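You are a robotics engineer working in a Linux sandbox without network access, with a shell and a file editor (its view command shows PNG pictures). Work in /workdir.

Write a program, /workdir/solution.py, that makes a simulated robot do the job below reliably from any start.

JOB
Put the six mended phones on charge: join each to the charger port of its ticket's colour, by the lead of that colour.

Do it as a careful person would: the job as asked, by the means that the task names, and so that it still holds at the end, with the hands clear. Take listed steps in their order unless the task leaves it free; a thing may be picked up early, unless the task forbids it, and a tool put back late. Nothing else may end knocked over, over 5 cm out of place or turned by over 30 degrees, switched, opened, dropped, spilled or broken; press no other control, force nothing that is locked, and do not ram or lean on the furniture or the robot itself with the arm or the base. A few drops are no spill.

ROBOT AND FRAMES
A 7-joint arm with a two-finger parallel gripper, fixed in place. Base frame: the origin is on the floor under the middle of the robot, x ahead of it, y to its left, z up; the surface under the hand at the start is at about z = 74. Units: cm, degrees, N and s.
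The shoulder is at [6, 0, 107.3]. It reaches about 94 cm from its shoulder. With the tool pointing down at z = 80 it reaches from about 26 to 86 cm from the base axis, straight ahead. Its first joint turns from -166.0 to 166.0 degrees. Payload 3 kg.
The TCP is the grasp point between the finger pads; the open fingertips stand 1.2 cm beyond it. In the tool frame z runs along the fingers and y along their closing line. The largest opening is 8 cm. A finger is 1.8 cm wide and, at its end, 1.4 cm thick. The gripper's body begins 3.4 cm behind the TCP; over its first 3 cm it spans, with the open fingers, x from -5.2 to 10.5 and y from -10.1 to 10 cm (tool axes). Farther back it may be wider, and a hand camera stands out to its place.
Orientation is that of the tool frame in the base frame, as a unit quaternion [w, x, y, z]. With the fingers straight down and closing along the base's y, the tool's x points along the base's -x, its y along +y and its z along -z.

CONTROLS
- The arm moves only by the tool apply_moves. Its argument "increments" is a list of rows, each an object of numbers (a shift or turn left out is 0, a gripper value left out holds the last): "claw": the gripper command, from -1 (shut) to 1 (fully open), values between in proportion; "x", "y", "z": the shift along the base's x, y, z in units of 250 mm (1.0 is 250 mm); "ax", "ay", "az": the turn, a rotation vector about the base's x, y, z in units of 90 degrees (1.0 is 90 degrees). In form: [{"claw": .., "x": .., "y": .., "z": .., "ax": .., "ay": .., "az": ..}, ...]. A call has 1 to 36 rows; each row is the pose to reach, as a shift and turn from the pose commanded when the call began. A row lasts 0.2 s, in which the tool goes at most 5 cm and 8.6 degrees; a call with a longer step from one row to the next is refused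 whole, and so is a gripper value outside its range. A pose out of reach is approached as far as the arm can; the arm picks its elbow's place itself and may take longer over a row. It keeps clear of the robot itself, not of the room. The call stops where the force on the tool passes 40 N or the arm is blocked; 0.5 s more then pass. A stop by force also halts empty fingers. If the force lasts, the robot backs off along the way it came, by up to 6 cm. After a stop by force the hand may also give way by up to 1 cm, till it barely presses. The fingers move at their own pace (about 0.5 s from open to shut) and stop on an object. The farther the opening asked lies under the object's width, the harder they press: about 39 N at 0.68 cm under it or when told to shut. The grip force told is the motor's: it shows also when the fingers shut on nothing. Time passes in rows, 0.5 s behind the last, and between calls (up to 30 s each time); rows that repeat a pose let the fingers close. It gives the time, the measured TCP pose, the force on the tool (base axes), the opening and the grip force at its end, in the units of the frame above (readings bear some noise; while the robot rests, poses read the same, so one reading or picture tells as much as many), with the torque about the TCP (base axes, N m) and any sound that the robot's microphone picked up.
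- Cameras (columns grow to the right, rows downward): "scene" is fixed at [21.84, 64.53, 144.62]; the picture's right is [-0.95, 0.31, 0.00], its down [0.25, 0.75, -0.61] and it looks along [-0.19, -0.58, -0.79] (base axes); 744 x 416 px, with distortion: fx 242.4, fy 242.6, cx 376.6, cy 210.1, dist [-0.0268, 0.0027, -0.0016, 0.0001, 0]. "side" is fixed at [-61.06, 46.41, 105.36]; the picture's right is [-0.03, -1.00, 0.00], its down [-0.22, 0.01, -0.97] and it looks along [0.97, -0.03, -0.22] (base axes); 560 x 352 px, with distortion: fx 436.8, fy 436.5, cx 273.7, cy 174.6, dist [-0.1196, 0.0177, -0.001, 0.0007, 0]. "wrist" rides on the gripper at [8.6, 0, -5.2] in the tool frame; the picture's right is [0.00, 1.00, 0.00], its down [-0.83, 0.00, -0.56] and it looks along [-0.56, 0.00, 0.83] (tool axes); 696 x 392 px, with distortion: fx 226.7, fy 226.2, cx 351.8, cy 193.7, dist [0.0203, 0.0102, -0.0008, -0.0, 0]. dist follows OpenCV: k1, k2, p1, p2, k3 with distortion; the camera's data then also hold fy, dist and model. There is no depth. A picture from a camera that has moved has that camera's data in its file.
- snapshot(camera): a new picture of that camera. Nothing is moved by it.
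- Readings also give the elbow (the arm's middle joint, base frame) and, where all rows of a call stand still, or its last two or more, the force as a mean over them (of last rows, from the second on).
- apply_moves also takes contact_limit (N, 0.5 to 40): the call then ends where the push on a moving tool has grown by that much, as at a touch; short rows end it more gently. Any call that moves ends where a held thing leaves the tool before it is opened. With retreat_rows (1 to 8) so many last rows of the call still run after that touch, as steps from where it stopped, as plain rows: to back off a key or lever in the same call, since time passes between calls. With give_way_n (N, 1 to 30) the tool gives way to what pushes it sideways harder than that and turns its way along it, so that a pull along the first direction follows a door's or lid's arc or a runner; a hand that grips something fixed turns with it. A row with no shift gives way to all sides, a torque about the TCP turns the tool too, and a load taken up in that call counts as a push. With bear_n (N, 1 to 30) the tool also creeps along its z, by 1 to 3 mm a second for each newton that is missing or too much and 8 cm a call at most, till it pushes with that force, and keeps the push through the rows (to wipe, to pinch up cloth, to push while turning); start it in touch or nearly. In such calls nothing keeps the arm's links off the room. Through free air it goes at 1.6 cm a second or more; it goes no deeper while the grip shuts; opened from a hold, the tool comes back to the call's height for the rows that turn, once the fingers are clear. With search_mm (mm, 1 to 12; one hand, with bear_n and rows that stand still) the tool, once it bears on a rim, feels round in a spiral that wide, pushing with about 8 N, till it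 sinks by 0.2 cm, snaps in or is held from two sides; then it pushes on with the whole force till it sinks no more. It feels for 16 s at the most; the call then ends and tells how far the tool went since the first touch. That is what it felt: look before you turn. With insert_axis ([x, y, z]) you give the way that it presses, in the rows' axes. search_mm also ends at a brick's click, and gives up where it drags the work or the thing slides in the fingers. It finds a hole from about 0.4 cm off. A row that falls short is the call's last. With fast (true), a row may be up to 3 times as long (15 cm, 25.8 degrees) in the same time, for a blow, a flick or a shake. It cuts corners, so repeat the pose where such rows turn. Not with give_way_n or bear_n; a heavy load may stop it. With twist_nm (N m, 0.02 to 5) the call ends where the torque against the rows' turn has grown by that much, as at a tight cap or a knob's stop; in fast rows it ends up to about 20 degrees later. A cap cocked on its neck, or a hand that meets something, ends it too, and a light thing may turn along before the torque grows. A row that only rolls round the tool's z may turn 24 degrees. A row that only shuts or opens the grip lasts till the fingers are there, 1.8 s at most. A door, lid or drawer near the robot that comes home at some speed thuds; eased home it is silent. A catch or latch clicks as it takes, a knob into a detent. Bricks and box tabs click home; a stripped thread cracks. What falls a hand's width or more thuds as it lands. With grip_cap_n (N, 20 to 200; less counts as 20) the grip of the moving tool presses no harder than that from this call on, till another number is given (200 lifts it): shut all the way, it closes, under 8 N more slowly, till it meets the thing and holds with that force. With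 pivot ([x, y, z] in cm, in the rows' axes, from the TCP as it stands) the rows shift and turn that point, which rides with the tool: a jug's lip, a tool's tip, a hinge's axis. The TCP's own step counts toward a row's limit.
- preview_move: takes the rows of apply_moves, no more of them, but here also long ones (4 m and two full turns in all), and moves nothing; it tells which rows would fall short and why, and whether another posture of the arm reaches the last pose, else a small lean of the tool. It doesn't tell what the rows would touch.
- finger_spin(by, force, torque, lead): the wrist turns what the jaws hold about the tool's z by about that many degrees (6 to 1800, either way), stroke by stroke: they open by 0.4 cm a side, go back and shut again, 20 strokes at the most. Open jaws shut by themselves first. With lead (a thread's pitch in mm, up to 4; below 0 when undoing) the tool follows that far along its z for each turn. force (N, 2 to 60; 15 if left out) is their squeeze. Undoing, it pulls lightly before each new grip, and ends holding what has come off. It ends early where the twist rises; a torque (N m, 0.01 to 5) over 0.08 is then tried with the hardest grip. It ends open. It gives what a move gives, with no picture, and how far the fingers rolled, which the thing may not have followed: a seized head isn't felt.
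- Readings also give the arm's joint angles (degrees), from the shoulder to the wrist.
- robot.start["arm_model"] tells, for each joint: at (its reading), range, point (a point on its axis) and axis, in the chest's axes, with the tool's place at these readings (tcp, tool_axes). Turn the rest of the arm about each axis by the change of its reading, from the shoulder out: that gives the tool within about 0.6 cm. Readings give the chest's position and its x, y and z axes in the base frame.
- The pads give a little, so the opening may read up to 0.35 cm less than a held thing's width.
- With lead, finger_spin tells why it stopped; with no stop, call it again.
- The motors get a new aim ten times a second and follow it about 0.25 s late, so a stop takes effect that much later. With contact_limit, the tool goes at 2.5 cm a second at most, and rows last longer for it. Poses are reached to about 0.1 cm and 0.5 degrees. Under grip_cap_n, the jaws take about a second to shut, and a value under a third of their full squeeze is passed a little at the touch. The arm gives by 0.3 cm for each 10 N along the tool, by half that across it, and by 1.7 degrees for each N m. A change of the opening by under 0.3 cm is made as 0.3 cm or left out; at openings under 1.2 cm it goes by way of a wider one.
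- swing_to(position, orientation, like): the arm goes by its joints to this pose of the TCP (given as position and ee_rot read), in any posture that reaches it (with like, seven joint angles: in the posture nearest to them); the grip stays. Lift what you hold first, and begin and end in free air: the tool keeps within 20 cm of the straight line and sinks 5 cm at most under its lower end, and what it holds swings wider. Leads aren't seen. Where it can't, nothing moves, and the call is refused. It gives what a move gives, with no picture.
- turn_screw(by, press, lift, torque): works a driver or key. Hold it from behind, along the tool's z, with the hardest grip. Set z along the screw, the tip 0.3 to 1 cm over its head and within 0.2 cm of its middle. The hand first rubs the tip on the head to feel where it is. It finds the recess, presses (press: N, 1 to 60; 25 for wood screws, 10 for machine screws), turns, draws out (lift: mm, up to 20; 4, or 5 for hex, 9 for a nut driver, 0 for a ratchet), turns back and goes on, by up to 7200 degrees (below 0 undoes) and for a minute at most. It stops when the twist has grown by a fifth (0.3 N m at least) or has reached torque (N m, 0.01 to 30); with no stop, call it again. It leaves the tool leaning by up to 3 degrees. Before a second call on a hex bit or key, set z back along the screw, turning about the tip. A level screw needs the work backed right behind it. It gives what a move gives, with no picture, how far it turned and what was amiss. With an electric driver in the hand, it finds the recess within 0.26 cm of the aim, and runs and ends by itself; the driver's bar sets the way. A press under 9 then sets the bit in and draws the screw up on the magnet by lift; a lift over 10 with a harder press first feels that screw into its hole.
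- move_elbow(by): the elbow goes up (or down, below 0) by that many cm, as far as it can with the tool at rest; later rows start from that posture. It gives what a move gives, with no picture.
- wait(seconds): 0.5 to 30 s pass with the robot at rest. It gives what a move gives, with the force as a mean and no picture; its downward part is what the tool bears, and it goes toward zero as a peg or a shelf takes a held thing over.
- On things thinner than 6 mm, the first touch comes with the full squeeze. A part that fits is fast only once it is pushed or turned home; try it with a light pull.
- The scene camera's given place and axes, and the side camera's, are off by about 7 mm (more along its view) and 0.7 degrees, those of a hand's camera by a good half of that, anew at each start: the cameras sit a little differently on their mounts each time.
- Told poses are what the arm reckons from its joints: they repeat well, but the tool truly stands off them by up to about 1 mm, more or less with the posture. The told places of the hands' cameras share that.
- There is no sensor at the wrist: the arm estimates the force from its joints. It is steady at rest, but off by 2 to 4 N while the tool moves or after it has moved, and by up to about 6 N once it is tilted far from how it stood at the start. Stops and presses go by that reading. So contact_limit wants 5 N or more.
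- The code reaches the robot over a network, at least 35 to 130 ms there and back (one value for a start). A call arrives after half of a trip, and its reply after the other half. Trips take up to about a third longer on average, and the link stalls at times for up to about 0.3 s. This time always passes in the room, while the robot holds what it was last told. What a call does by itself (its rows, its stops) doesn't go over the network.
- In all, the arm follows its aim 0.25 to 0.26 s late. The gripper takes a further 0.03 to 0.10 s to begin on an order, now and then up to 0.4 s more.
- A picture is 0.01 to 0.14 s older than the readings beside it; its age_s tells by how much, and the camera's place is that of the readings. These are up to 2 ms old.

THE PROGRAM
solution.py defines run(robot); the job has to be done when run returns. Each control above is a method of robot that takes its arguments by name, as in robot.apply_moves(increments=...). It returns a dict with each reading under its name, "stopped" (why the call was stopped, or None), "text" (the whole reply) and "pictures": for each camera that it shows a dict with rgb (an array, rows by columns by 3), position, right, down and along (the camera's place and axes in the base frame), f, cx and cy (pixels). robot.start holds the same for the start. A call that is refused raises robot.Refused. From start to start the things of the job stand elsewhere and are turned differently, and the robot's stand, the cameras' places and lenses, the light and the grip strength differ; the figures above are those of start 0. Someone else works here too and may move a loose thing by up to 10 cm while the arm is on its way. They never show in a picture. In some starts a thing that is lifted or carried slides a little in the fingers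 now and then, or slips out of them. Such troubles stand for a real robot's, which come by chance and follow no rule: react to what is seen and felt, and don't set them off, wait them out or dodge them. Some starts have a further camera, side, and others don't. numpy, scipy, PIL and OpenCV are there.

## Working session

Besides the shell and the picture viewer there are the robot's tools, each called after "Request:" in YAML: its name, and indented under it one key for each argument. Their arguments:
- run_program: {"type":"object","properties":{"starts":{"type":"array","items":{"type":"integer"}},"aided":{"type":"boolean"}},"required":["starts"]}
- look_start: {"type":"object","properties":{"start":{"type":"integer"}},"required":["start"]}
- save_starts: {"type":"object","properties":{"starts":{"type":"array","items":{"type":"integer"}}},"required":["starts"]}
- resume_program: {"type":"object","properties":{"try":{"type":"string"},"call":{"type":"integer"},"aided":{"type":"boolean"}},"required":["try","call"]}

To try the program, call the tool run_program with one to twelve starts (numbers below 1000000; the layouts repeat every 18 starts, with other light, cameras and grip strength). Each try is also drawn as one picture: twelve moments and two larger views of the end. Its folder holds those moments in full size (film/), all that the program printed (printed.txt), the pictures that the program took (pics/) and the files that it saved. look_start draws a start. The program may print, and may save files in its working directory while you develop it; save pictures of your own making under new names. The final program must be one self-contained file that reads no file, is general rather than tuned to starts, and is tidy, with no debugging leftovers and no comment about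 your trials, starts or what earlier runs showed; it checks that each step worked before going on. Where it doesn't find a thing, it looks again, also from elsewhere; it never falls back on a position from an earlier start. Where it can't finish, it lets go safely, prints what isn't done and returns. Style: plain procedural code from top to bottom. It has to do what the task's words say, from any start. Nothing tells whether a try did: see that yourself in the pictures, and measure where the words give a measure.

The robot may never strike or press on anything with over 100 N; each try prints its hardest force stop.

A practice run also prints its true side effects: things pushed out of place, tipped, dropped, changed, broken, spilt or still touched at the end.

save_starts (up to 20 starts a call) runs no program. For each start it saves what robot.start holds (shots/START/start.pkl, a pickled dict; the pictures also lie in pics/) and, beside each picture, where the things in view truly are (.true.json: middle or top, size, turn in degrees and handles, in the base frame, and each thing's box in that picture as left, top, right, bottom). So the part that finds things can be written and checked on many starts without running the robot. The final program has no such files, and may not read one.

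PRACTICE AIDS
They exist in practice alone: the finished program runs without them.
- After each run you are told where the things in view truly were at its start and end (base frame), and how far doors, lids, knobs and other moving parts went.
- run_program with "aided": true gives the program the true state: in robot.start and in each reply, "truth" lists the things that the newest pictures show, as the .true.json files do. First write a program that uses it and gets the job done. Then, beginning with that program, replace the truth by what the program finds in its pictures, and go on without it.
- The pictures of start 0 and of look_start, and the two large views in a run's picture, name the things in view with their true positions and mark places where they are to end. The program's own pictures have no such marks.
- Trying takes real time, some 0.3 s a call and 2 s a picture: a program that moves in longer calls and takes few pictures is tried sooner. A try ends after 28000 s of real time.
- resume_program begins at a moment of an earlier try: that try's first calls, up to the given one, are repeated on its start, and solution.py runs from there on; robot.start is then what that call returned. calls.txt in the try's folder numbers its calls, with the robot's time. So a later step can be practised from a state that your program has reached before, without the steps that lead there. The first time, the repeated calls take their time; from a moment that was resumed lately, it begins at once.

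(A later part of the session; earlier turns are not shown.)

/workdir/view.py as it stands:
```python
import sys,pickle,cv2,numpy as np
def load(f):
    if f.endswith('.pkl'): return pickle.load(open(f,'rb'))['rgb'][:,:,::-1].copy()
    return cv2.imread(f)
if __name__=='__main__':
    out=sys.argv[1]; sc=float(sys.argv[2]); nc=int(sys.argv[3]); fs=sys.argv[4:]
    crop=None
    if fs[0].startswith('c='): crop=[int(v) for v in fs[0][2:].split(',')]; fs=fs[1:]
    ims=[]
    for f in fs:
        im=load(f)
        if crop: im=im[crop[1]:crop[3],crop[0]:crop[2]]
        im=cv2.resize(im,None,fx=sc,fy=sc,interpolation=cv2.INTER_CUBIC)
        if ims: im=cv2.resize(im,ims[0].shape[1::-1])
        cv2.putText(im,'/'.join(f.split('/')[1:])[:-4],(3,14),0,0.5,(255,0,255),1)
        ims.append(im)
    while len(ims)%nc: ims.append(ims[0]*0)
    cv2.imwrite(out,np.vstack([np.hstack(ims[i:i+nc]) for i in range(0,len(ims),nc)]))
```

View /workdir/v/b.png

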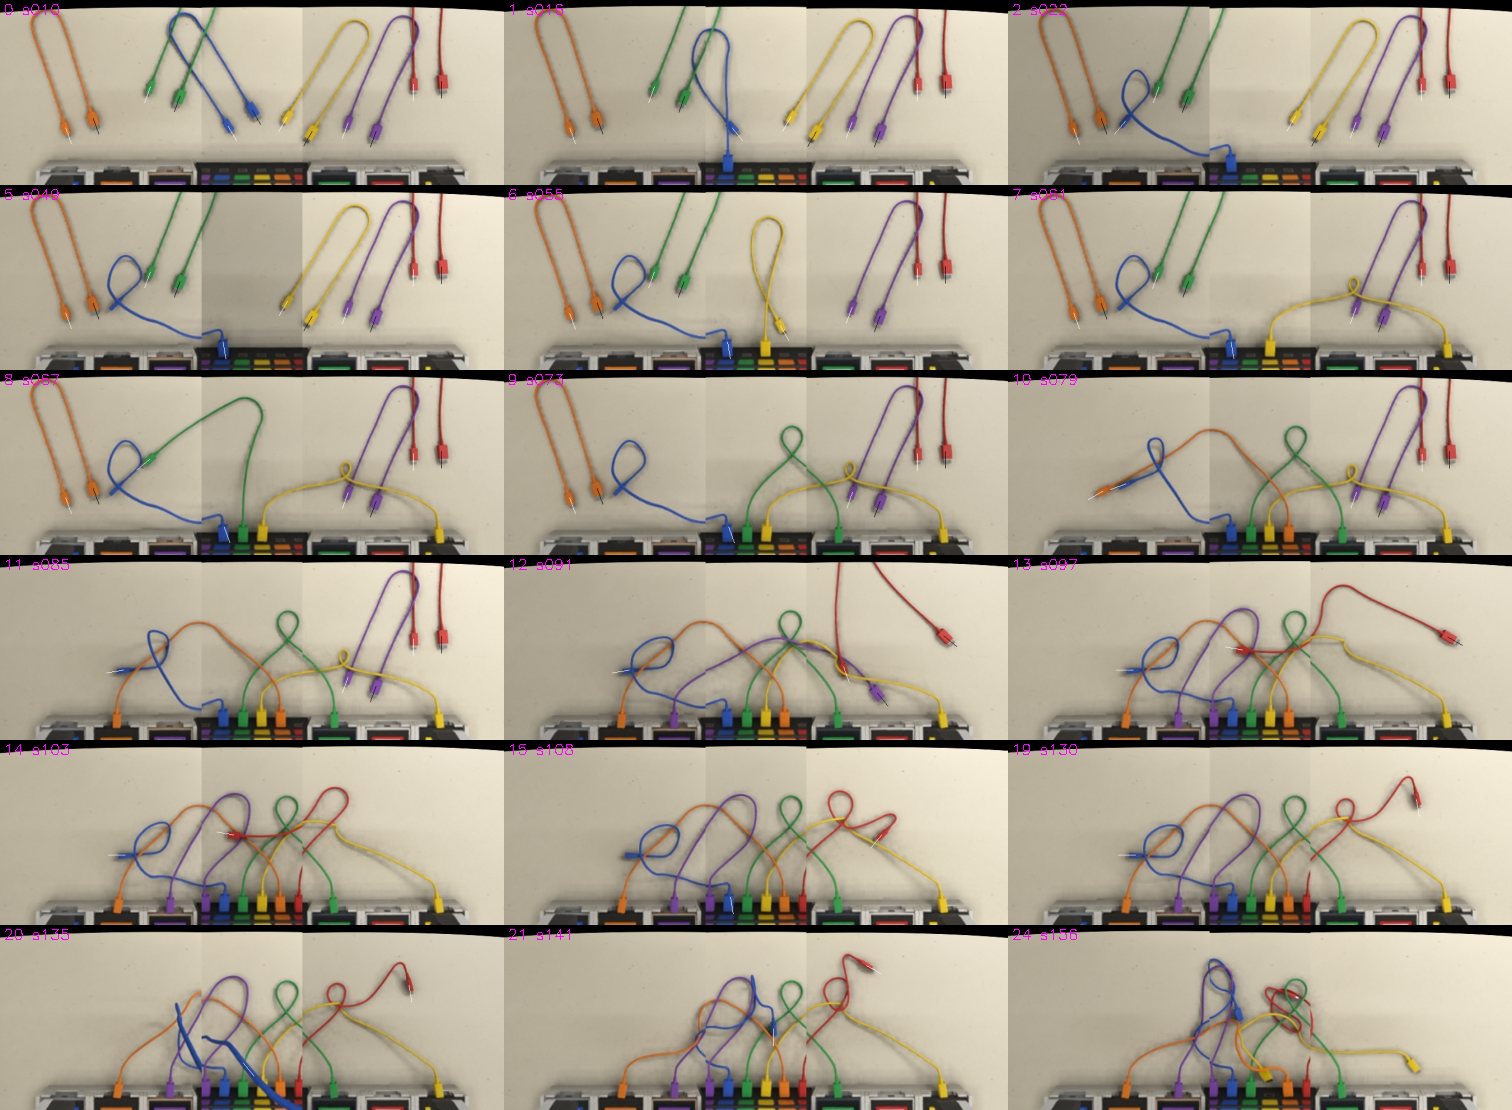

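View /workdir/v/a.png

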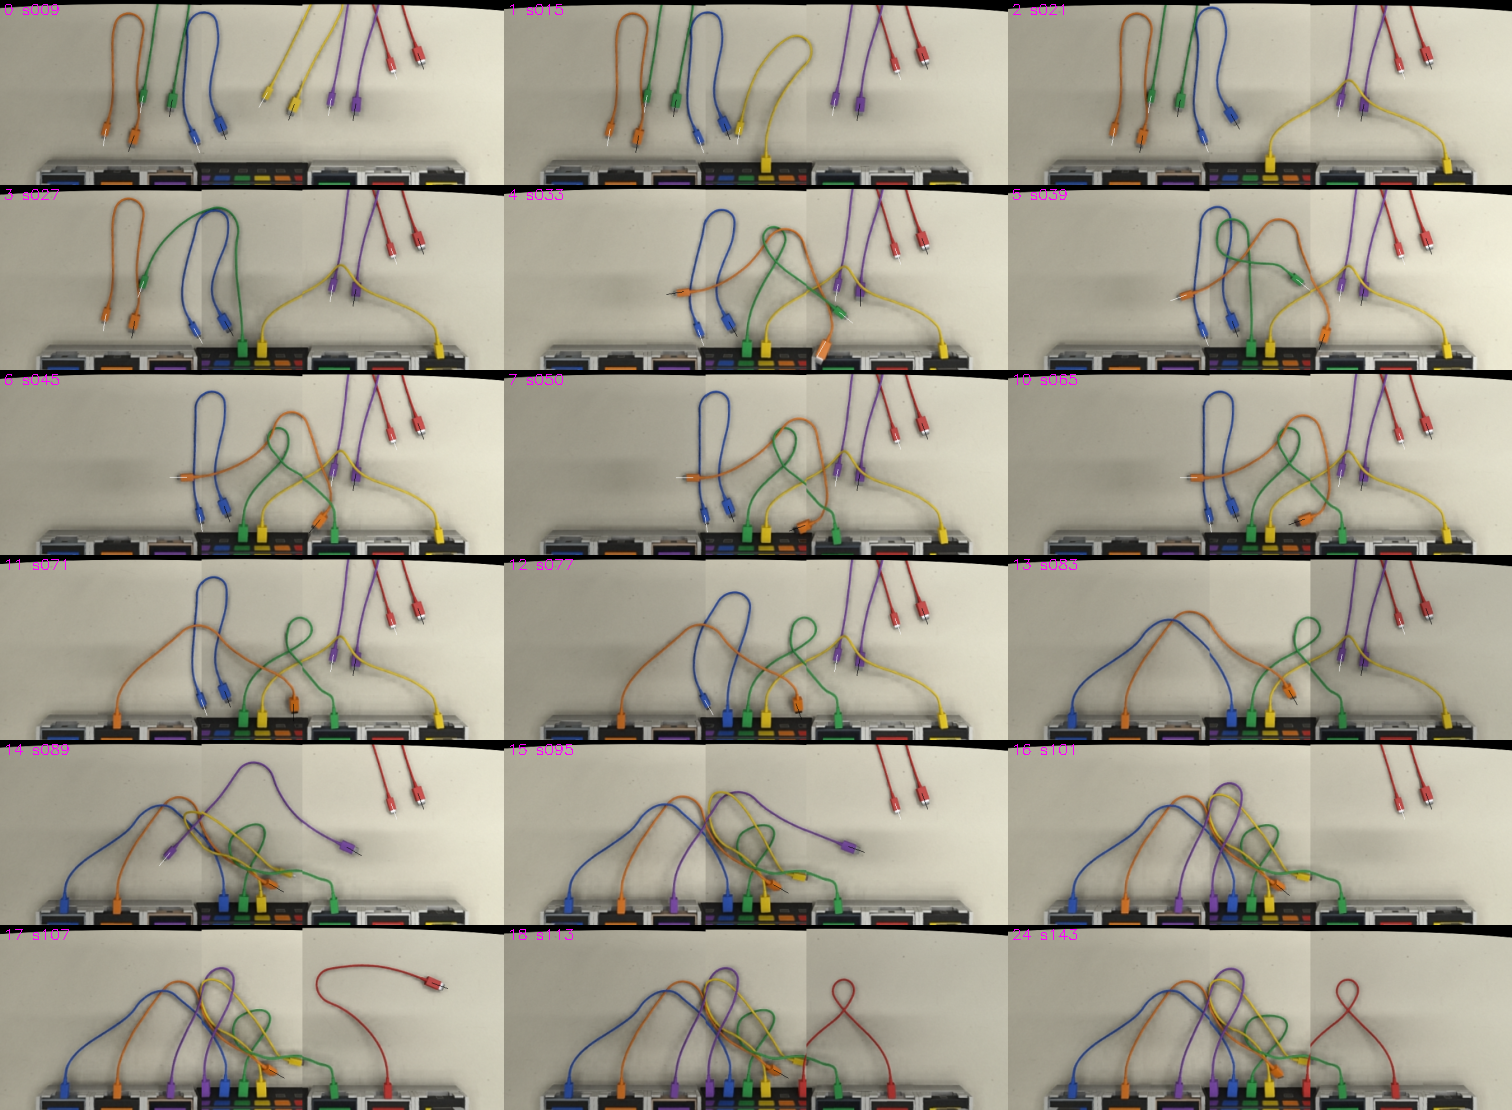

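```bash
cd /workdir && python view.py v/a.png 1.6 4 c=238,90,468,300 runs/008_start0/w019.png runs/008_start1/w030.png runs/008_start1/w036.png runs/008_start1/w086.png runs/008_start3/w074.png runs/008_start3/w060.png runs/008_start3/w061.png runs/008_start4/w048.png runs/008_start4/w049.png runs/008_start5/w079.png runs/008_start5/w080.png runs/008_start5/w111.png
```

```text
(no output)
```

View /workdir/v/a.png

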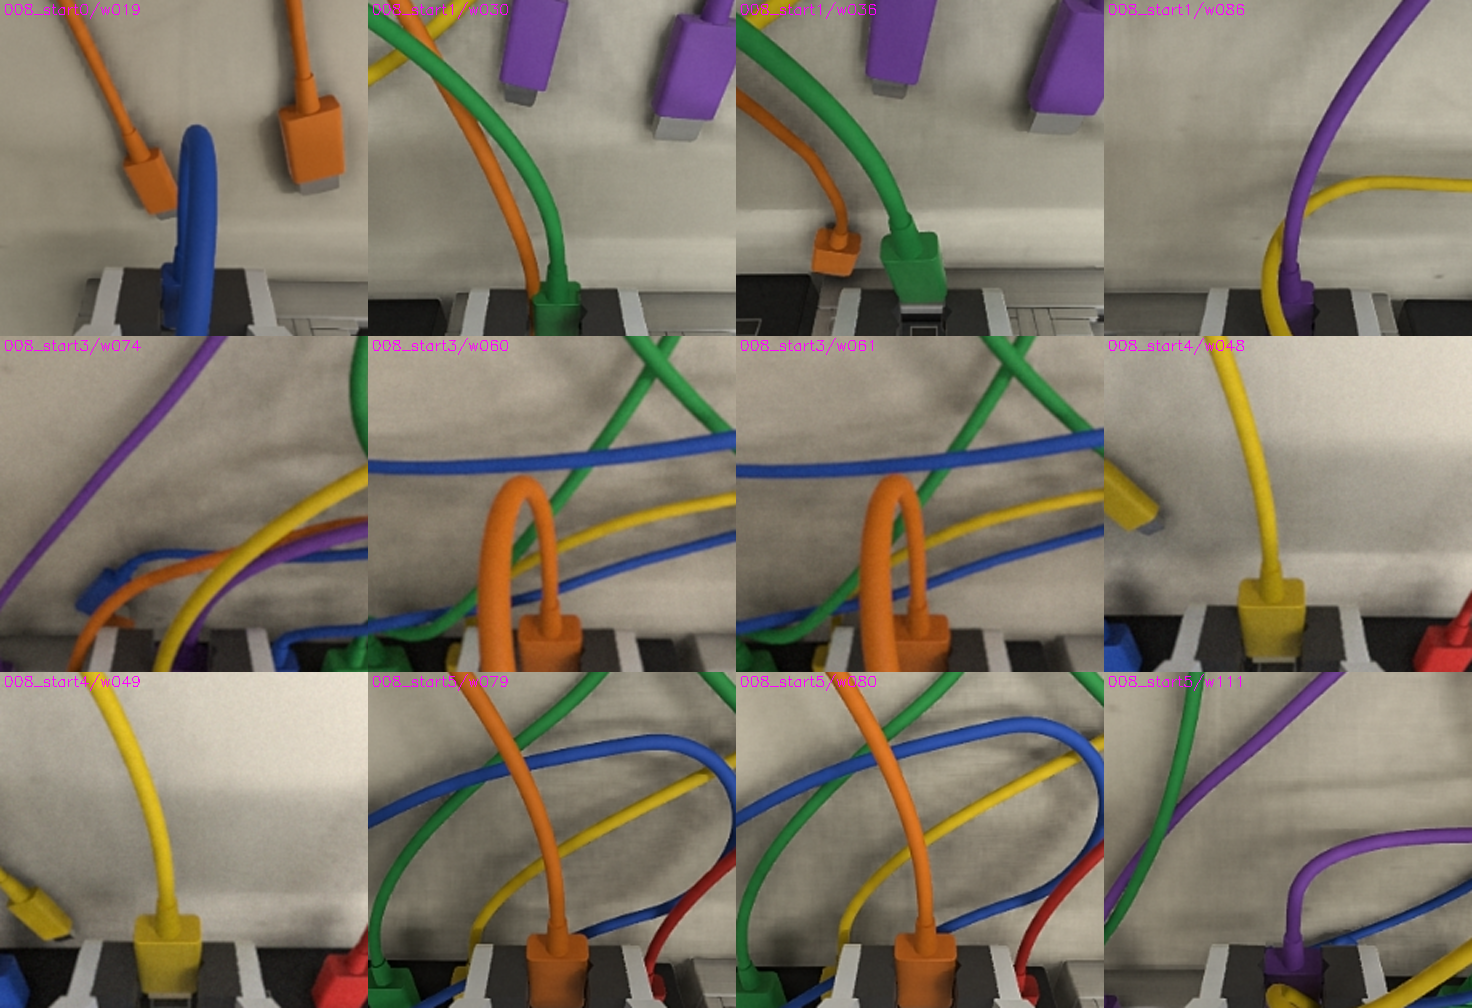

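```bash
cd /workdir && ls && wc -l src/*.py && cat src/p1.py
```

```text
ba0.py
ba1.py
ba2.py
ba3.py
ba4.py
c1.py
dl.py
ex0.py
lg.py
lib0.py
m1.py
mk.sh
ms.py
mv0.py
pics
rect.py
runs
shots
solution.py
src
start0
tc.py
td.py
v
view.py
   31 src/dev.py
   28 src/dev1.py
   13 src/dev2.py
  301 src/p1.py
  139 src/p2.py
   95 src/p3.py
  296 src/p4.py
   63 src/p5.py
  966 total
"""Join six phones to a six-port charger, each by the lead of its ticket's colour.

Lengths are in cm and angles in degrees.  The work frame has its origin on the bench under the
middle of the charger's front; x points into the sockets, y to the left and z up.  The hand frame
has its origin between the fingertips; x points away from the wrist camera and z up the fingers.
A plug's frame has its origin in the middle of its coloured body, and x points to its metal tip.
"""
import itertools

import cv2
import numpy as np
from scipy.spatial.transform import Rotation

COLOURS = ["red", "orange", "yellow", "green", "blue", "purple"]
HUES = np.radians([0.0, 26.5, 51.0, 137.0, 224.5, 266.0])
BARE, UNSEEN = -1, -2
BENCH_Z = 74.0

TCP_IN_HAND = np.array([[-1.0, 0, 0, 0], [0, 1, 0, 0], [0, 0, -1, 1.2], [0, 0, 0, 1]])

PORT_PITCH = 3.1
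TOP_LABEL = dict(x=1.89, z=4.81, length=3.17, width=2.7)
FRONT_LABEL = dict(z=3.98, height=1.11, width=2.43)
TICKET = dict(x=4.21, z=3.08, length=5.78, width=5.05)
RACK_HEIGHT, RACK_LIP = 4.9, 0.9

PLUGS = dict(wide=dict(length=2.39, width=1.55, height=0.80, tip=0.87, grip=1.52, socket_z=2.45),
             slim=dict(length=2.19, width=1.18, height=0.67, tip=0.60, grip=1.14, socket_z=2.62))
RELIEF_LENGTH, RELIEF_WIDTH, CABLE_WIDTH = 1.05, 0.5, 0.35
FINGER_WIDTH, FINGER_THICK, FINGER_ROW = 1.8, 1.42, 245
WRIST_RANGE = (-100.0, 200.0)
TIP_GAP, CARRY_HEIGHT = 0.1, 9.0
CELL = 0.1

state = {}


# ---------------------------------------------------------------- geometry

def pose(position=(0, 0, 0), yaw=0.0, pitch=0.0, roll=0.0):
    """Pose matrix; a positive pitch lowers the frame's x axis."""
    matrix = np.eye(4)
    matrix[:3, :3] = Rotation.from_euler("ZYX", [yaw, pitch, roll], degrees=True).as_matrix()
    matrix[:3, 3] = position
    return matrix


def angles(matrix):
    return Rotation.from_matrix(matrix[:3, :3]).as_euler("ZYX", degrees=True)


def apply(matrix, points):
    return np.asarray(points, float) @ matrix[:3, :3].T + matrix[:3, 3]


def wrap(angle):
    return (angle + 180.0) % 360.0 - 180.0


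def rectangle(centre, side_a, side_b):
    centre, a, b = np.array(centre, float), np.array(side_a) / 2, np.array(side_b) / 2
    return np.array([centre - a - b, centre + a - b, centre + a + b, centre - a + b])


# ---------------------------------------------------------------- arm

def hand_in_base(reading):
    w, x, y, z = reading["ee_rot"]
    tcp = np.eye(4)
    tcp[:3, :3] = Rotation.from_quat([x, y, z, w]).as_matrix()
    tcp[:3, 3] = reading["position"]
    return tcp @ np.linalg.inv(TCP_IN_HAND)


def hand():
    """The measured pose of the hand in the work frame."""
    return np.linalg.inv(state["frame"]) @ hand_in_base(state["reading"])


def aim():
    """The commanded pose of the hand in the work frame."""
    return np.linalg.inv(state["frame"]) @ state["aim_in_base"]


def force():
    """The force on the hand in the work frame."""
    reading = state["reading"]
    return np.array(reading.get("mean force", reading["contact_force"])) @ state["frame"][:3, :3]


def wrist_turn(matrix):
    """The hand's yaw from the direction that points away from the robot, as the wrist counts it."""
    in_base = state["frame"] @ matrix
    bearing = np.degrees(np.arctan2(in_base[1, 3], in_base[0, 3] - 6.0))
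    return wrap(angles(in_base)[0] - bearing - 50.0) + 50.0


def row_to(matrix, opening=None):
    """The row that takes the hand from its commanded pose to this one."""
    start, goal = state["aim_in_base"] @ TCP_IN_HAND, state["frame"] @ matrix @ TCP_IN_HAND
    shift = (goal[:3, 3] - start[:3, 3]) / 25.0
    turn = Rotation.from_matrix(goal[:3, :3] @ start[:3, :3].T).as_rotvec(degrees=True) / 90.0
    row = dict(zip(["x", "y", "z", "ax", "ay", "az"], map(float, [*shift, *turn])))
    if opening is not None:
        row["claw"] = float(np.clip(opening / 4.0 - 1.0, -1.0, 1.0))
    return row


def send(path, opening=None, **options):
    """Drive the hand through the poses of path, one row each; tell whether it got through."""
    for first in range(0, len(path), 36):
        part = path[first:first + 36]
        state["reading"] = state["robot"].apply_moves(increments=[row_to(goal, opening) for goal in part], **options)
        state["aim_in_base"] = state["frame"] @ part[-1]
        if state["reading"]["stopped"] or "short by" in state["reading"]["text"]:
            log('  STOP', state["reading"]["stopped"], hand()[:3, 3].round(2), aim()[:3, 3].round(2), force().round(1))
            state["aim_in_base"] = hand_in_base(state["reading"])
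            return False
    return True


def in_reach(matrix):
    return "would fall short" not in state["robot"].preview_move(increments=[row_to(matrix)])


def set_fingers(opening):
    send([aim()] * 3, opening)
    return state["reading"]["grip_width"]


def line(start, goal, step, turn_step=4.8):
    """Poses from start to goal, turning the way that the wrist allows."""
    first, last = angles(start), angles(goal)
    turn = wrap(last - first)
    turn[0] += 360.0 * round((wrist_turn(goal) - wrist_turn(start) - turn[0]) / 360.0)
    shift = goal[:3, 3] - start[:3, 3]
    count = int(max(1, np.ceil(np.linalg.norm(shift) / step), np.ceil(np.abs(turn).sum() / turn_step)))
    return [pose(start[:3, 3] + shift * i / count, *(first + turn * i / count)) for i in range(1, count + 1)]


def move(*goals, step=4.0, opening=None, rest=1, **options):
    """Go to each of the goals in turn, by straight lines."""
    path = [aim()]
    for goal in goals:
        path += line(path[-1], goal, step)
    return send(path[1:] + path[-1:] * rest, opening, **options)


# ---------------------------------------------------------------- pictures

def told_camera(picture):
    u, _, vt = np.linalg.svd(np.array([picture["right"], picture["down"], picture["along"]], float).T)
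    matrix = np.eye(4)
    matrix[:3, :3] = u @ vt
    matrix[:3, 3] = picture["position"]
    return matrix


def digest(picture):
    """White-balance a picture on the bench, and split it into the six colours."""
    rgb = picture["rgb"].astype(np.float32)
    upper = rgb[:240:3, ::3].reshape(-1, 3)
    plain = upper[upper.min(1) > 0.62 * upper.max(1)]
    plain = plain[plain.sum(1) >= np.median(plain.sum(1))] if len(plain) else upper
    rgb = cv2.GaussianBlur(rgb / np.maximum(np.median(plain, 0), 1.0), (0, 0), 0.5)
    high, chroma = rgb.max(2), rgb.max(2) - rgb.min(2)
    hue = np.radians(cv2.cvtColor(rgb, cv2.COLOR_RGB2HSV)[..., 0])
    off = np.abs((hue - HUES[:, None, None] + np.pi) % (2 * np.pi) - np.pi).astype(np.float32)
    maps = chroma * np.clip(1.3 - off / 0.33, 0.0, 1.0)
    coloured = (chroma > 0.3 * high) & (chroma > 0.1) & (off.min(0) < 0.33)
    lens = np.array([[picture["f"], 0, picture["cx"]], [0, picture.get("fy", picture["f"]), picture["cy"]], [0, 0, 1]])
    return dict(maps=maps, grey=rgb.mean(2),
                label=np.where(coloured, off.argmin(0), BARE).astype(np.int8), lens=lens,
                dist=np.array(picture.get("dist", np.zeros(5)), float))


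def look():
    """A wrist picture with the pose that the hand, at rest in free air, had for it."""
    picture = state["robot"].snapshot(camera="wrist")["pictures"]["wrist"]
    view = digest(picture)
    view["hand_in_base"] = told_camera(picture) @ np.linalg.inv(state["told_mount"])
    state["aim_in_base"] = view["hand_in_base"]
    return view


def hand_of(view):
    return np.linalg.inv(state["frame"]) @ view["hand_in_base"]


def camera_of(view):
    return hand_of(view) @ state["mount"]


def project(view, points, camera=None):
    """Pixels of points; those far outside the field of view are put well off the picture."""
    camera = camera_of(view) if camera is None else camera
    local = (np.asarray(points, float) - camera[:3, 3]) @ camera[:3, :3]
    depth = np.maximum(local[..., 2], 1e-3)
    x, y = np.clip(local[..., 0] / depth, -3, 3), np.clip(local[..., 1] / depth, -3, 3)
    k1, k2, p1, p2, k3 = view["dist"]
    r2 = x * x + y * y
    gain = 1 + r2 * (k1 + r2 * (k2 + r2 * k3))
    u = x * gain + 2 * p1 * x * y + p2 * (r2 + 2 * x * x)
    v = y * gain + 2 * p2 * x * y + p1 * (r2 + 2 * y * y)
    lens = view["lens"]
    return np.stack([lens[0, 0] * u + lens[0, 2], lens[1, 1] * v + lens[1, 2]], -1)


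def on_plane(view, pixels, z):
    """The points at height z that these pixels show."""
    camera = camera_of(view)
    flat = cv2.undistortPoints(np.array(pixels, float).reshape(-1, 1, 2), view["lens"], view["dist"]).reshape(-1, 2)
    rays = np.c_[flat, np.ones(len(flat))] @ camera[:3, :3].T
    return camera[:3, 3] + rays * ((z - camera[2, 3]) / np.minimum(rays[:, 2], -1e-3))[:, None]


def sample(image, pixels, outside=0.0, smooth=True):
    pixels = pixels.astype(np.float32)
    return cv2.remap(image.astype(np.float32, copy=False), pixels[..., 0], pixels[..., 1],
                     cv2.INTER_LINEAR if smooth else cv2.INTER_NEAREST, borderValue=outside)


def grid(xs, ys, z):
    x, y = np.meshgrid(xs, ys, indexing="ij")
    return np.stack([x, y, np.full_like(x, z)], -1)


# ---------------------------------------------------------------- fitting outlines

def outline_marks(view, corners, shapes, reach):
    """Find the edges of convex shapes within reach pixels of their projected corners.

    A shape is (corner indices, map index, whether its outline is closed).  Each mark holds the two
    corners of its side, its place along that side, the edge's pixel and the outward normal.
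    """
    height, width = view["label"].shape
    steps = np.arange(-reach - 2.5, reach + 2.51, 0.25)
    marks, tried = [np.zeros((0, 7))], 0
    for indices, channel, closed in shapes:
        points = corners[indices]
        if np.abs(points - [width / 2, height / 2]).max() > width:
            continue
        order = indices[cv2.convexHull(points.astype(np.float32), returnPoints=False).ravel()] if closed else indices
        spots = []
        for i, j in zip(order, np.roll(order, -1) if closed else order[1:]):
            along = corners[j] - corners[i]
            length = np.linalg.norm(along)
            if length < 5.0:
                continue
            normal = np.array([along[1], -along[0]]) / length
            normal *= np.sign(normal @ (corners[i] - points.mean(0)))
            spots += [[i, j, t, *(corners[i] + t * along), *normal]
                      for t in np.linspace(0.15, 0.85, int(np.clip(length / 3, 2, 12)))]
        spots = np.array(spots).reshape(-1, 7)
        spots = spots[(np.abs(spots[:, 3:5] - [width / 2, height / 2]) < [width / 2 - 8, height / 2 - 8]).all(1)]
        if not len(spots):
            continue
        tried += len(spots)
        profile = sample(view["maps"][channel], spots[:, None, 3:5] + steps[:, None] * spots[:, None, 5:7])
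        inner, outer = profile[:, :-20], profile[:, 20:]
        drop = profile[:, 7:-13] - profile[:, 13:-7]
        drop = np.where((outer < 0.45 * inner) & (inner > 0.1), drop, 0.0) / (1 + (steps[10:-10] / (1.5 * reach)) ** 2)
        best = drop.argmax(1)
        around = np.take_along_axis(profile, best[:, None] + np.arange(3, 18), 1)
        share = (around - around[:, -1:]) / np.maximum(around[:, :1] - around[:, -1:], 1e-3)
        spots[:, 3:5] += (steps[best + 3] + 0.25 * (share.sum(1) - 0.5))[:, None] * spots[:, 5:7]
        marks.append(spots[(drop.max(1) > 0.04) & (best > 0) & (best < drop.shape[1] - 1)])
    return np.vstack(marks), tried


def mark_errors(corners, marks):
    first, second, share = corners[marks[:, 0].astype(int)], corners[marks[:, 1].astype(int)], marks[:, 2:3]
    return ((first + share * (second - first) - marks[:, 3:5]) * marks[:, 5:7]).sum(1)


def fit(model, shapes, views, start, spread, reaches):
    """Adjust the values of model(values, view) -> corner pixels till its shapes lie on the pictures' edges.

    Gives the values and, for each view, the share of the outline that was found where it belongs.
    """
    start, spread = np.array(start, float), np.array(spread, float)
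    values = start.copy()
    for reach in reaches:
        found = [outline_marks(view, model(values, view), shapes, reach) for view in views]

        def errors(trial):
            return np.concatenate([mark_errors(model(trial, view), marks) for view, (marks, _) in zip(views, found)])

        error = errors(values)
        slopes = np.array([errors(values + 0.01 * nudge) - error for nudge in np.diag(spread)]).T / 0.01
        change = np.zeros(len(values))
        for scale in np.array([1.0, 0.6, 0.35, 0.25, 0.25]) * reach:
            weights = 1.0 / (1 + ((error + slopes @ change) / scale) ** 2) ** 2
            change = np.linalg.solve(slopes.T @ (weights[:, None] * slopes) + np.eye(len(values)),
                                     (start - values) / spread - slopes.T @ (weights * error))
        values = values + change * spread
    support = [np.sum(np.abs(mark_errors(model(values, view), marks)) < 1.0) / max(tried, 8)
               for view, (marks, tried) in zip(views, found)]
    return values, np.array(support)
```

```bash
cd /workdir && cat src/p2.py src/p3.py
```

```text
# ---------------------------------------------------------------- charger and phones

def port_y(index):
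    return (index - 2.5) * PORT_PITCH


def label_corners(index):
    """The corners of a port's two colour labels, the one on top and the one over the socket."""
    top, front = TOP_LABEL, FRONT_LABEL
    return np.vstack([
        rectangle([top["x"], port_y(index), top["z"]], [top["length"], 0, 0], [0, top["width"], 0]),
        rectangle([0, port_y(index), front["z"]], [0, 0, front["height"]], [0, front["width"], 0])])


def ticket_corners(x, y, yaw):
    """The corners of the ticket of a phone whose socket is at x, y."""
    corners = rectangle([TICKET["x"], 0, TICKET["z"]], [TICKET["length"], 0, 0], [0, TICKET["width"], 0])
    return apply(pose([x, y, 0], yaw), corners)


def find_charger(view):
    """Look for six labels of different colours in a row on a dark box; give its pose and their colours."""
    blobs = []
    for colour in range(len(COLOURS)):
        mask = cv2.morphologyEx((view["label"] == colour).astype(np.uint8), cv2.MORPH_CLOSE, np.ones((3, 3)))
        _, _, stats, middles = cv2.connectedComponentsWithStats(mask)
        blobs += [(colour, stat[4], *on_plane(view, middle, TOP_LABEL["z"])[0])
                  for stat, middle in zip(stats[1:], middles[1:]) if stat[4] >= 15]
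    blobs = np.array(blobs).reshape(-1, 5)
    robot_place = np.linalg.inv(state["frame"])[:3, 3]
    best, best_size = None, 0.0
    for right, left in itertools.permutations(blobs[:, 2:], 2):
        if not 0.85 < np.linalg.norm(left - right) / (5 * PORT_PITCH) < 1.15:
            continue
        middle = (left + right) / 2
        charger = pose([middle[0], middle[1], 0], np.degrees(np.arctan2(right[0] - left[0], left[1] - right[1])))
        charger = charger @ pose([-TOP_LABEL["x"], 0, 0])
        gaps = np.linalg.norm(np.linspace(right, left, 6)[:, None] - blobs[:, 2:], axis=2)
        row = blobs[gaps.argmin(1)]
        if (middle - robot_place) @ charger[:3, 0] < 0 or gaps.min(1).max() > 1.0 or len(set(row[:, 0])) < 6:
            continue
        lid = apply(charger, grid(np.array([4.2, 4.8]), np.linspace(-8, 8, 17), TOP_LABEL["z"]))
        if np.median(sample(view["grey"], project(view, lid), 1.0)) < 0.5 and row[:, 1].sum() > best_size:
            best, best_size = (charger, row[:, 0].astype(int).tolist()), row[:, 1].sum()
    return best


def find_tickets(views):
    """The rough place along the rack of the ticket of each colour."""
    xs, ys = np.arange(0.0, 9.0, 0.1), np.arange(-45.0, 45.0, 0.1)
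    size = (round(TICKET["width"] * 10), round(TICKET["length"] * 10))
    charger = list(itertools.product([-0.5, 5.0], [-3.2 * PORT_PITCH, 3.2 * PORT_PITCH], [3.0, 5.0]))
    labels = []
    for view in views:
        label = view["label"].copy()
        cv2.fillConvexPoly(label, cv2.convexHull(project(view, charger).astype(np.int32)), -1)
        labels.append(sample(label, project(view, grid(xs, ys, TICKET["z"])), -1, smooth=False))
    tickets = {}
    for colour in range(len(COLOURS)):
        cover = np.max([cv2.blur(np.float32(label == colour), size, borderType=cv2.BORDER_CONSTANT)
                        for label in labels], 0)
        i, j = np.unravel_index(cover.argmax(), cover.shape)
        if cover[i, j] > 0.22:
            tickets[colour] = [xs[i] - TICKET["x"], ys[j], 0.0]
    return tickets


def calibrate(views, tickets):
    """Fit the camera's mount, the work frame and the phones to the labels and tickets."""
    phones = sorted(tickets)
    labels = np.vstack([label_corners(index) for index in range(6)])
    channels = list(np.repeat(state["ports"], 2)) + phones
    shapes = [(np.arange(4) + 4 * i, channel, True) for i, channel in enumerate(channels)]

    def model(values, view):
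        rack = np.vstack([labels] + [ticket_corners(*phone) for phone in values[9:].reshape(-1, 3)])
        rack = apply(pose([values[6], values[7], 0], values[8]), rack)
        return project(view, rack, camera_of(view) @ pose(values[:3], *values[3:6]))

    start = np.concatenate([np.zeros(9)] + [tickets[colour] for colour in phones])
    spread = [0.5] * 3 + [0.7] * 3 + [1.0, 1.0, 2.0] + [0.5, 0.5, 0.5] * len(phones)
    values, support = fit(model, shapes, views, start, spread, [9, 7, 5, 3, 2, 2])
    state["mount"] = state["mount"] @ pose(values[:3], *values[3:6])
    state["frame"] = state["frame"] @ pose([values[6], values[7], 0], values[8])
    state["phones"] = dict(zip(phones, values[9:].reshape(-1, 3)))
    return support


def search_for_charger():
    """Turn the hand's camera about, from the start's place and then from higher up, till it shows the charger."""
    here = hand()[:3, 3]
    bearing = np.degrees(np.arctan2(here[1], here[0]))
    for height, turn in itertools.product([26.0, 36.0], [-15, -50, 20, 55, -85]):
        place = here * min(1.0, 44.0 / np.hypot(here[0], here[1]))
        move(pose([place[0], place[1], height], bearing + turn), opening=8.0)
        found = find_charger(look())
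        if found:
            return found
    return None


def survey_rack():
    """Find the charger and the phones and set the work frame on them."""
    found = search_for_charger()
    if not found:
        return False
    state["frame"] = state["frame"] @ found[0]
    move(pose([-7, 0, 16], 0, 12))
    views = [look()]
    found = find_charger(views[0]) or (np.eye(4), found[1])
    state["frame"] = state["frame"] @ found[0]
    state["ports"] = found[1]
    for place, yaw, pitch in [([-8, -22, 14], 0, 5), ([-3, 0, 7], -50, 0), ([-3, 0, 7], 50, 0), ([-8, 22, 14], 0, 5)]:
        move(pose(place, yaw, pitch), rest=2)
        views.append(look())
    support = calibrate(views, find_tickets(views))
    log('support', support.round(2), state["mount"][:3, 3].round(2), np.array(list(state["phones"].values()))[:, 1].round(2))
    return True


def socket_pose(colour, kind):
    """The pose of a plug of this kind when it is home in its socket."""
    x, y, yaw = (0.0, port_y(state["ports"].index(colour)), 0.0) if kind == "wide" else state["phones"][colour]
    return pose([x, y, PLUGS[kind]["socket_z"]], yaw) @ pose([-PLUGS[kind]["length"] / 2, 0, 0])


def sight_socket(colour, kind, view):
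    """The socket's pose as this view shows it, by the labels or the ticket over it."""
    if kind == "wide":
        corners, channels = np.vstack([label_corners(index) for index in range(6)]), np.repeat(state["ports"], 2)
    else:
        corners, channels = ticket_corners(*state["phones"][colour]), [colour]
    shapes = [(np.arange(4) + 4 * i, channel, True) for i, channel in enumerate(channels)]
    shift, support = fit(lambda values, seen: project(seen, corners + values), shapes, [view],
                         np.zeros(3), [0.1, 0.15, 0.03], [5, 3, 2])
    log('  socket', shift.round(2), support.round(2))
    return pose(shift * (support[0] > 0.3)) @ socket_pose(colour, kind)


# ---------------------------------------------------------------- plugs

def prism(back, front, width, height, chamfer):
    section = [(width / 2, height / 2 - chamfer), (width / 2 - chamfer, height / 2)]
    return np.array([(x, y * side, z * level) for x in (back, front) for y, z in section
                     for side in (-1, 1) for level in (-1, 1)])


def plug_corners(kind):
    """Sixteen corners of a plug's body, then sixteen of the sleeve behind it."""
    size = PLUGS[kind]
    back = -size["length"] / 2
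    return np.vstack([prism(back, -back, size["width"], size["height"], 0.09),
                      prism(back - RELIEF_LENGTH, back, RELIEF_WIDTH, RELIEF_WIDTH, 0.145)])


def labels_at(view, points):
    """The colour that the view shows at each point, or BARE, or UNSEEN."""
    label = view["label"].astype(np.float32)
    label[FINGER_ROW:] = UNSEEN
    seen = sample(label, project(view, points), UNSEEN, smooth=False)
    eye, x, z = camera_of(view)[:3, 3], points[..., 0], points[..., 2]
    behind_rack = (eye[0] > 0) & (z * (eye[0] - x) - x * (eye[2] - z) < RACK_HEIGHT * (eye[0] - x))
    seen[(x > 0) | behind_rack] = UNSEEN
    return seen


def plug_template(kind, placed, eye, centre):
    """The cells round centre that a plug so placed covers as seen from eye, and the cells beside them."""
    corners = plug_corners(kind)
    back = corners[:, 0].min()
    parts = [corners[:16], corners[16:], prism(back - 0.5, back, CABLE_WIDTH, CABLE_WIDTH, 0.1)]
    inside = np.zeros((81, 81), np.uint8)
    for part in parts:
        points = apply(placed, part)
        points = eye + (points - eye) * ((centre[2] - eye[2]) / (points[:, 2] - eye[2]))[:, None]
        cells = ((points - centre)[:, 1::-1] / CELL + 40) * 16
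        cv2.fillConvexPoly(inside, cv2.convexHull(cells.round().astype(np.int32)), 1, shift=4)
    inside = inside.astype(np.float32)
    inside = (inside + cv2.erode(inside, np.ones((3, 3)))) / 2
    return inside, cv2.dilate(inside, np.ones((9, 9))) - inside


def match_plugs(view, colour, low, high):
    """For each thick blob of a colour between the corners low and high: the best pose of each kind of plug on it."""
    xs, ys = np.arange(low[0] - 5, high[0] + 5, CELL), np.arange(low[1] - 5, high[1] + 5, CELL)
    label = labels_at(view, grid(xs, ys, 0.4))
    own, bare = np.float32(label == colour), np.float32(label == BARE)
    thick = cv2.GaussianBlur(own, (0, 0), 4.0) - 0.7 * cv2.blur(own, (61, 61))
    inner, eye, blobs = thick[50:-50, 50:-50], camera_of(view)[:3, 3], []
    for kind in PLUGS:
        if (colour, kind) in state["home"]:
            x, y, _ = on_plane(view, project(view, socket_pose(colour, kind)[:3, 3]), 0.4)[0]
            thick[np.hypot((xs - x)[:, None] / 1.5, ys - y) < 1.4] = 0.0
    while len(blobs) < 5 and inner.max() > 0.42:
        i, j = np.add(np.unravel_index(inner.argmax(), inner.shape), 50)
        cv2.circle(thick, (int(j), int(i)), 13, 0.0, -1)
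        centre, patch = np.array([xs[i], ys[j], 0.4]), np.s_[i - 50:i + 51, j - 50:j + 51]
        best = {}
        for kind, roll, yaw in itertools.product(PLUGS, (0, 90), range(0, 360, 10)):
            placed = pose([xs[i], ys[j], PLUGS[kind]["width" if roll else "height"] / 2], yaw, 0, roll)
            inside, beside = plug_template(kind, placed, eye, centre)
            score = (cv2.matchTemplate(own[patch], inside - 0.5 * beside, cv2.TM_CCORR)
                     - cv2.matchTemplate(bare[patch], inside, cv2.TM_CCORR)) / inside.sum() - 0.08 * bool(roll)
            if kind not in best or score.max() > best[kind]["score"]:
                placed[:2, 3] += np.subtract(np.unravel_index(score.argmax(), score.shape), 10) * CELL
                best[kind] = dict(colour=colour, kind=kind, pose=placed, score=score.max())
        blobs.append(best)
    return blobs


def assign_plugs(blobs, kinds):
    """Choose a different blob for each of the kinds so that they fit best; leave out those that fit badly."""
    options = [[None] + [blob[kind] for blob in blobs if blob[kind]["score"] > 0.3] for kind in kinds]
    best, best_score = [], 0.0
    for choice in itertools.product(*options):
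        chosen = [plug for plug in choice if plug]
        apart = len(chosen) < 2 or np.linalg.norm((chosen[0]["pose"] - chosen[1]["pose"])[:2, 3]) > 1.2
        if apart and sum(plug["score"] for plug in chosen) > best_score:
            best, best_score = chosen, sum(plug["score"] for plug in chosen)
    return best


def fit_plug(colour, kind, placed, views, spread, reaches):
    """Shift and turn a plug's pose, along and about its own axes, onto its outline in the views."""
    corners = plug_corners(kind)
    shapes = [(np.arange(16), colour, True), (np.arange(16, 32), colour, True)]

    def model(values, view):
        return project(view, apply(placed @ pose(values[:3], *values[3:]), corners))

    values, support = fit(model, shapes, views, np.zeros(6), spread, reaches)
    return placed @ pose(values[:3], *values[3:]), support
```

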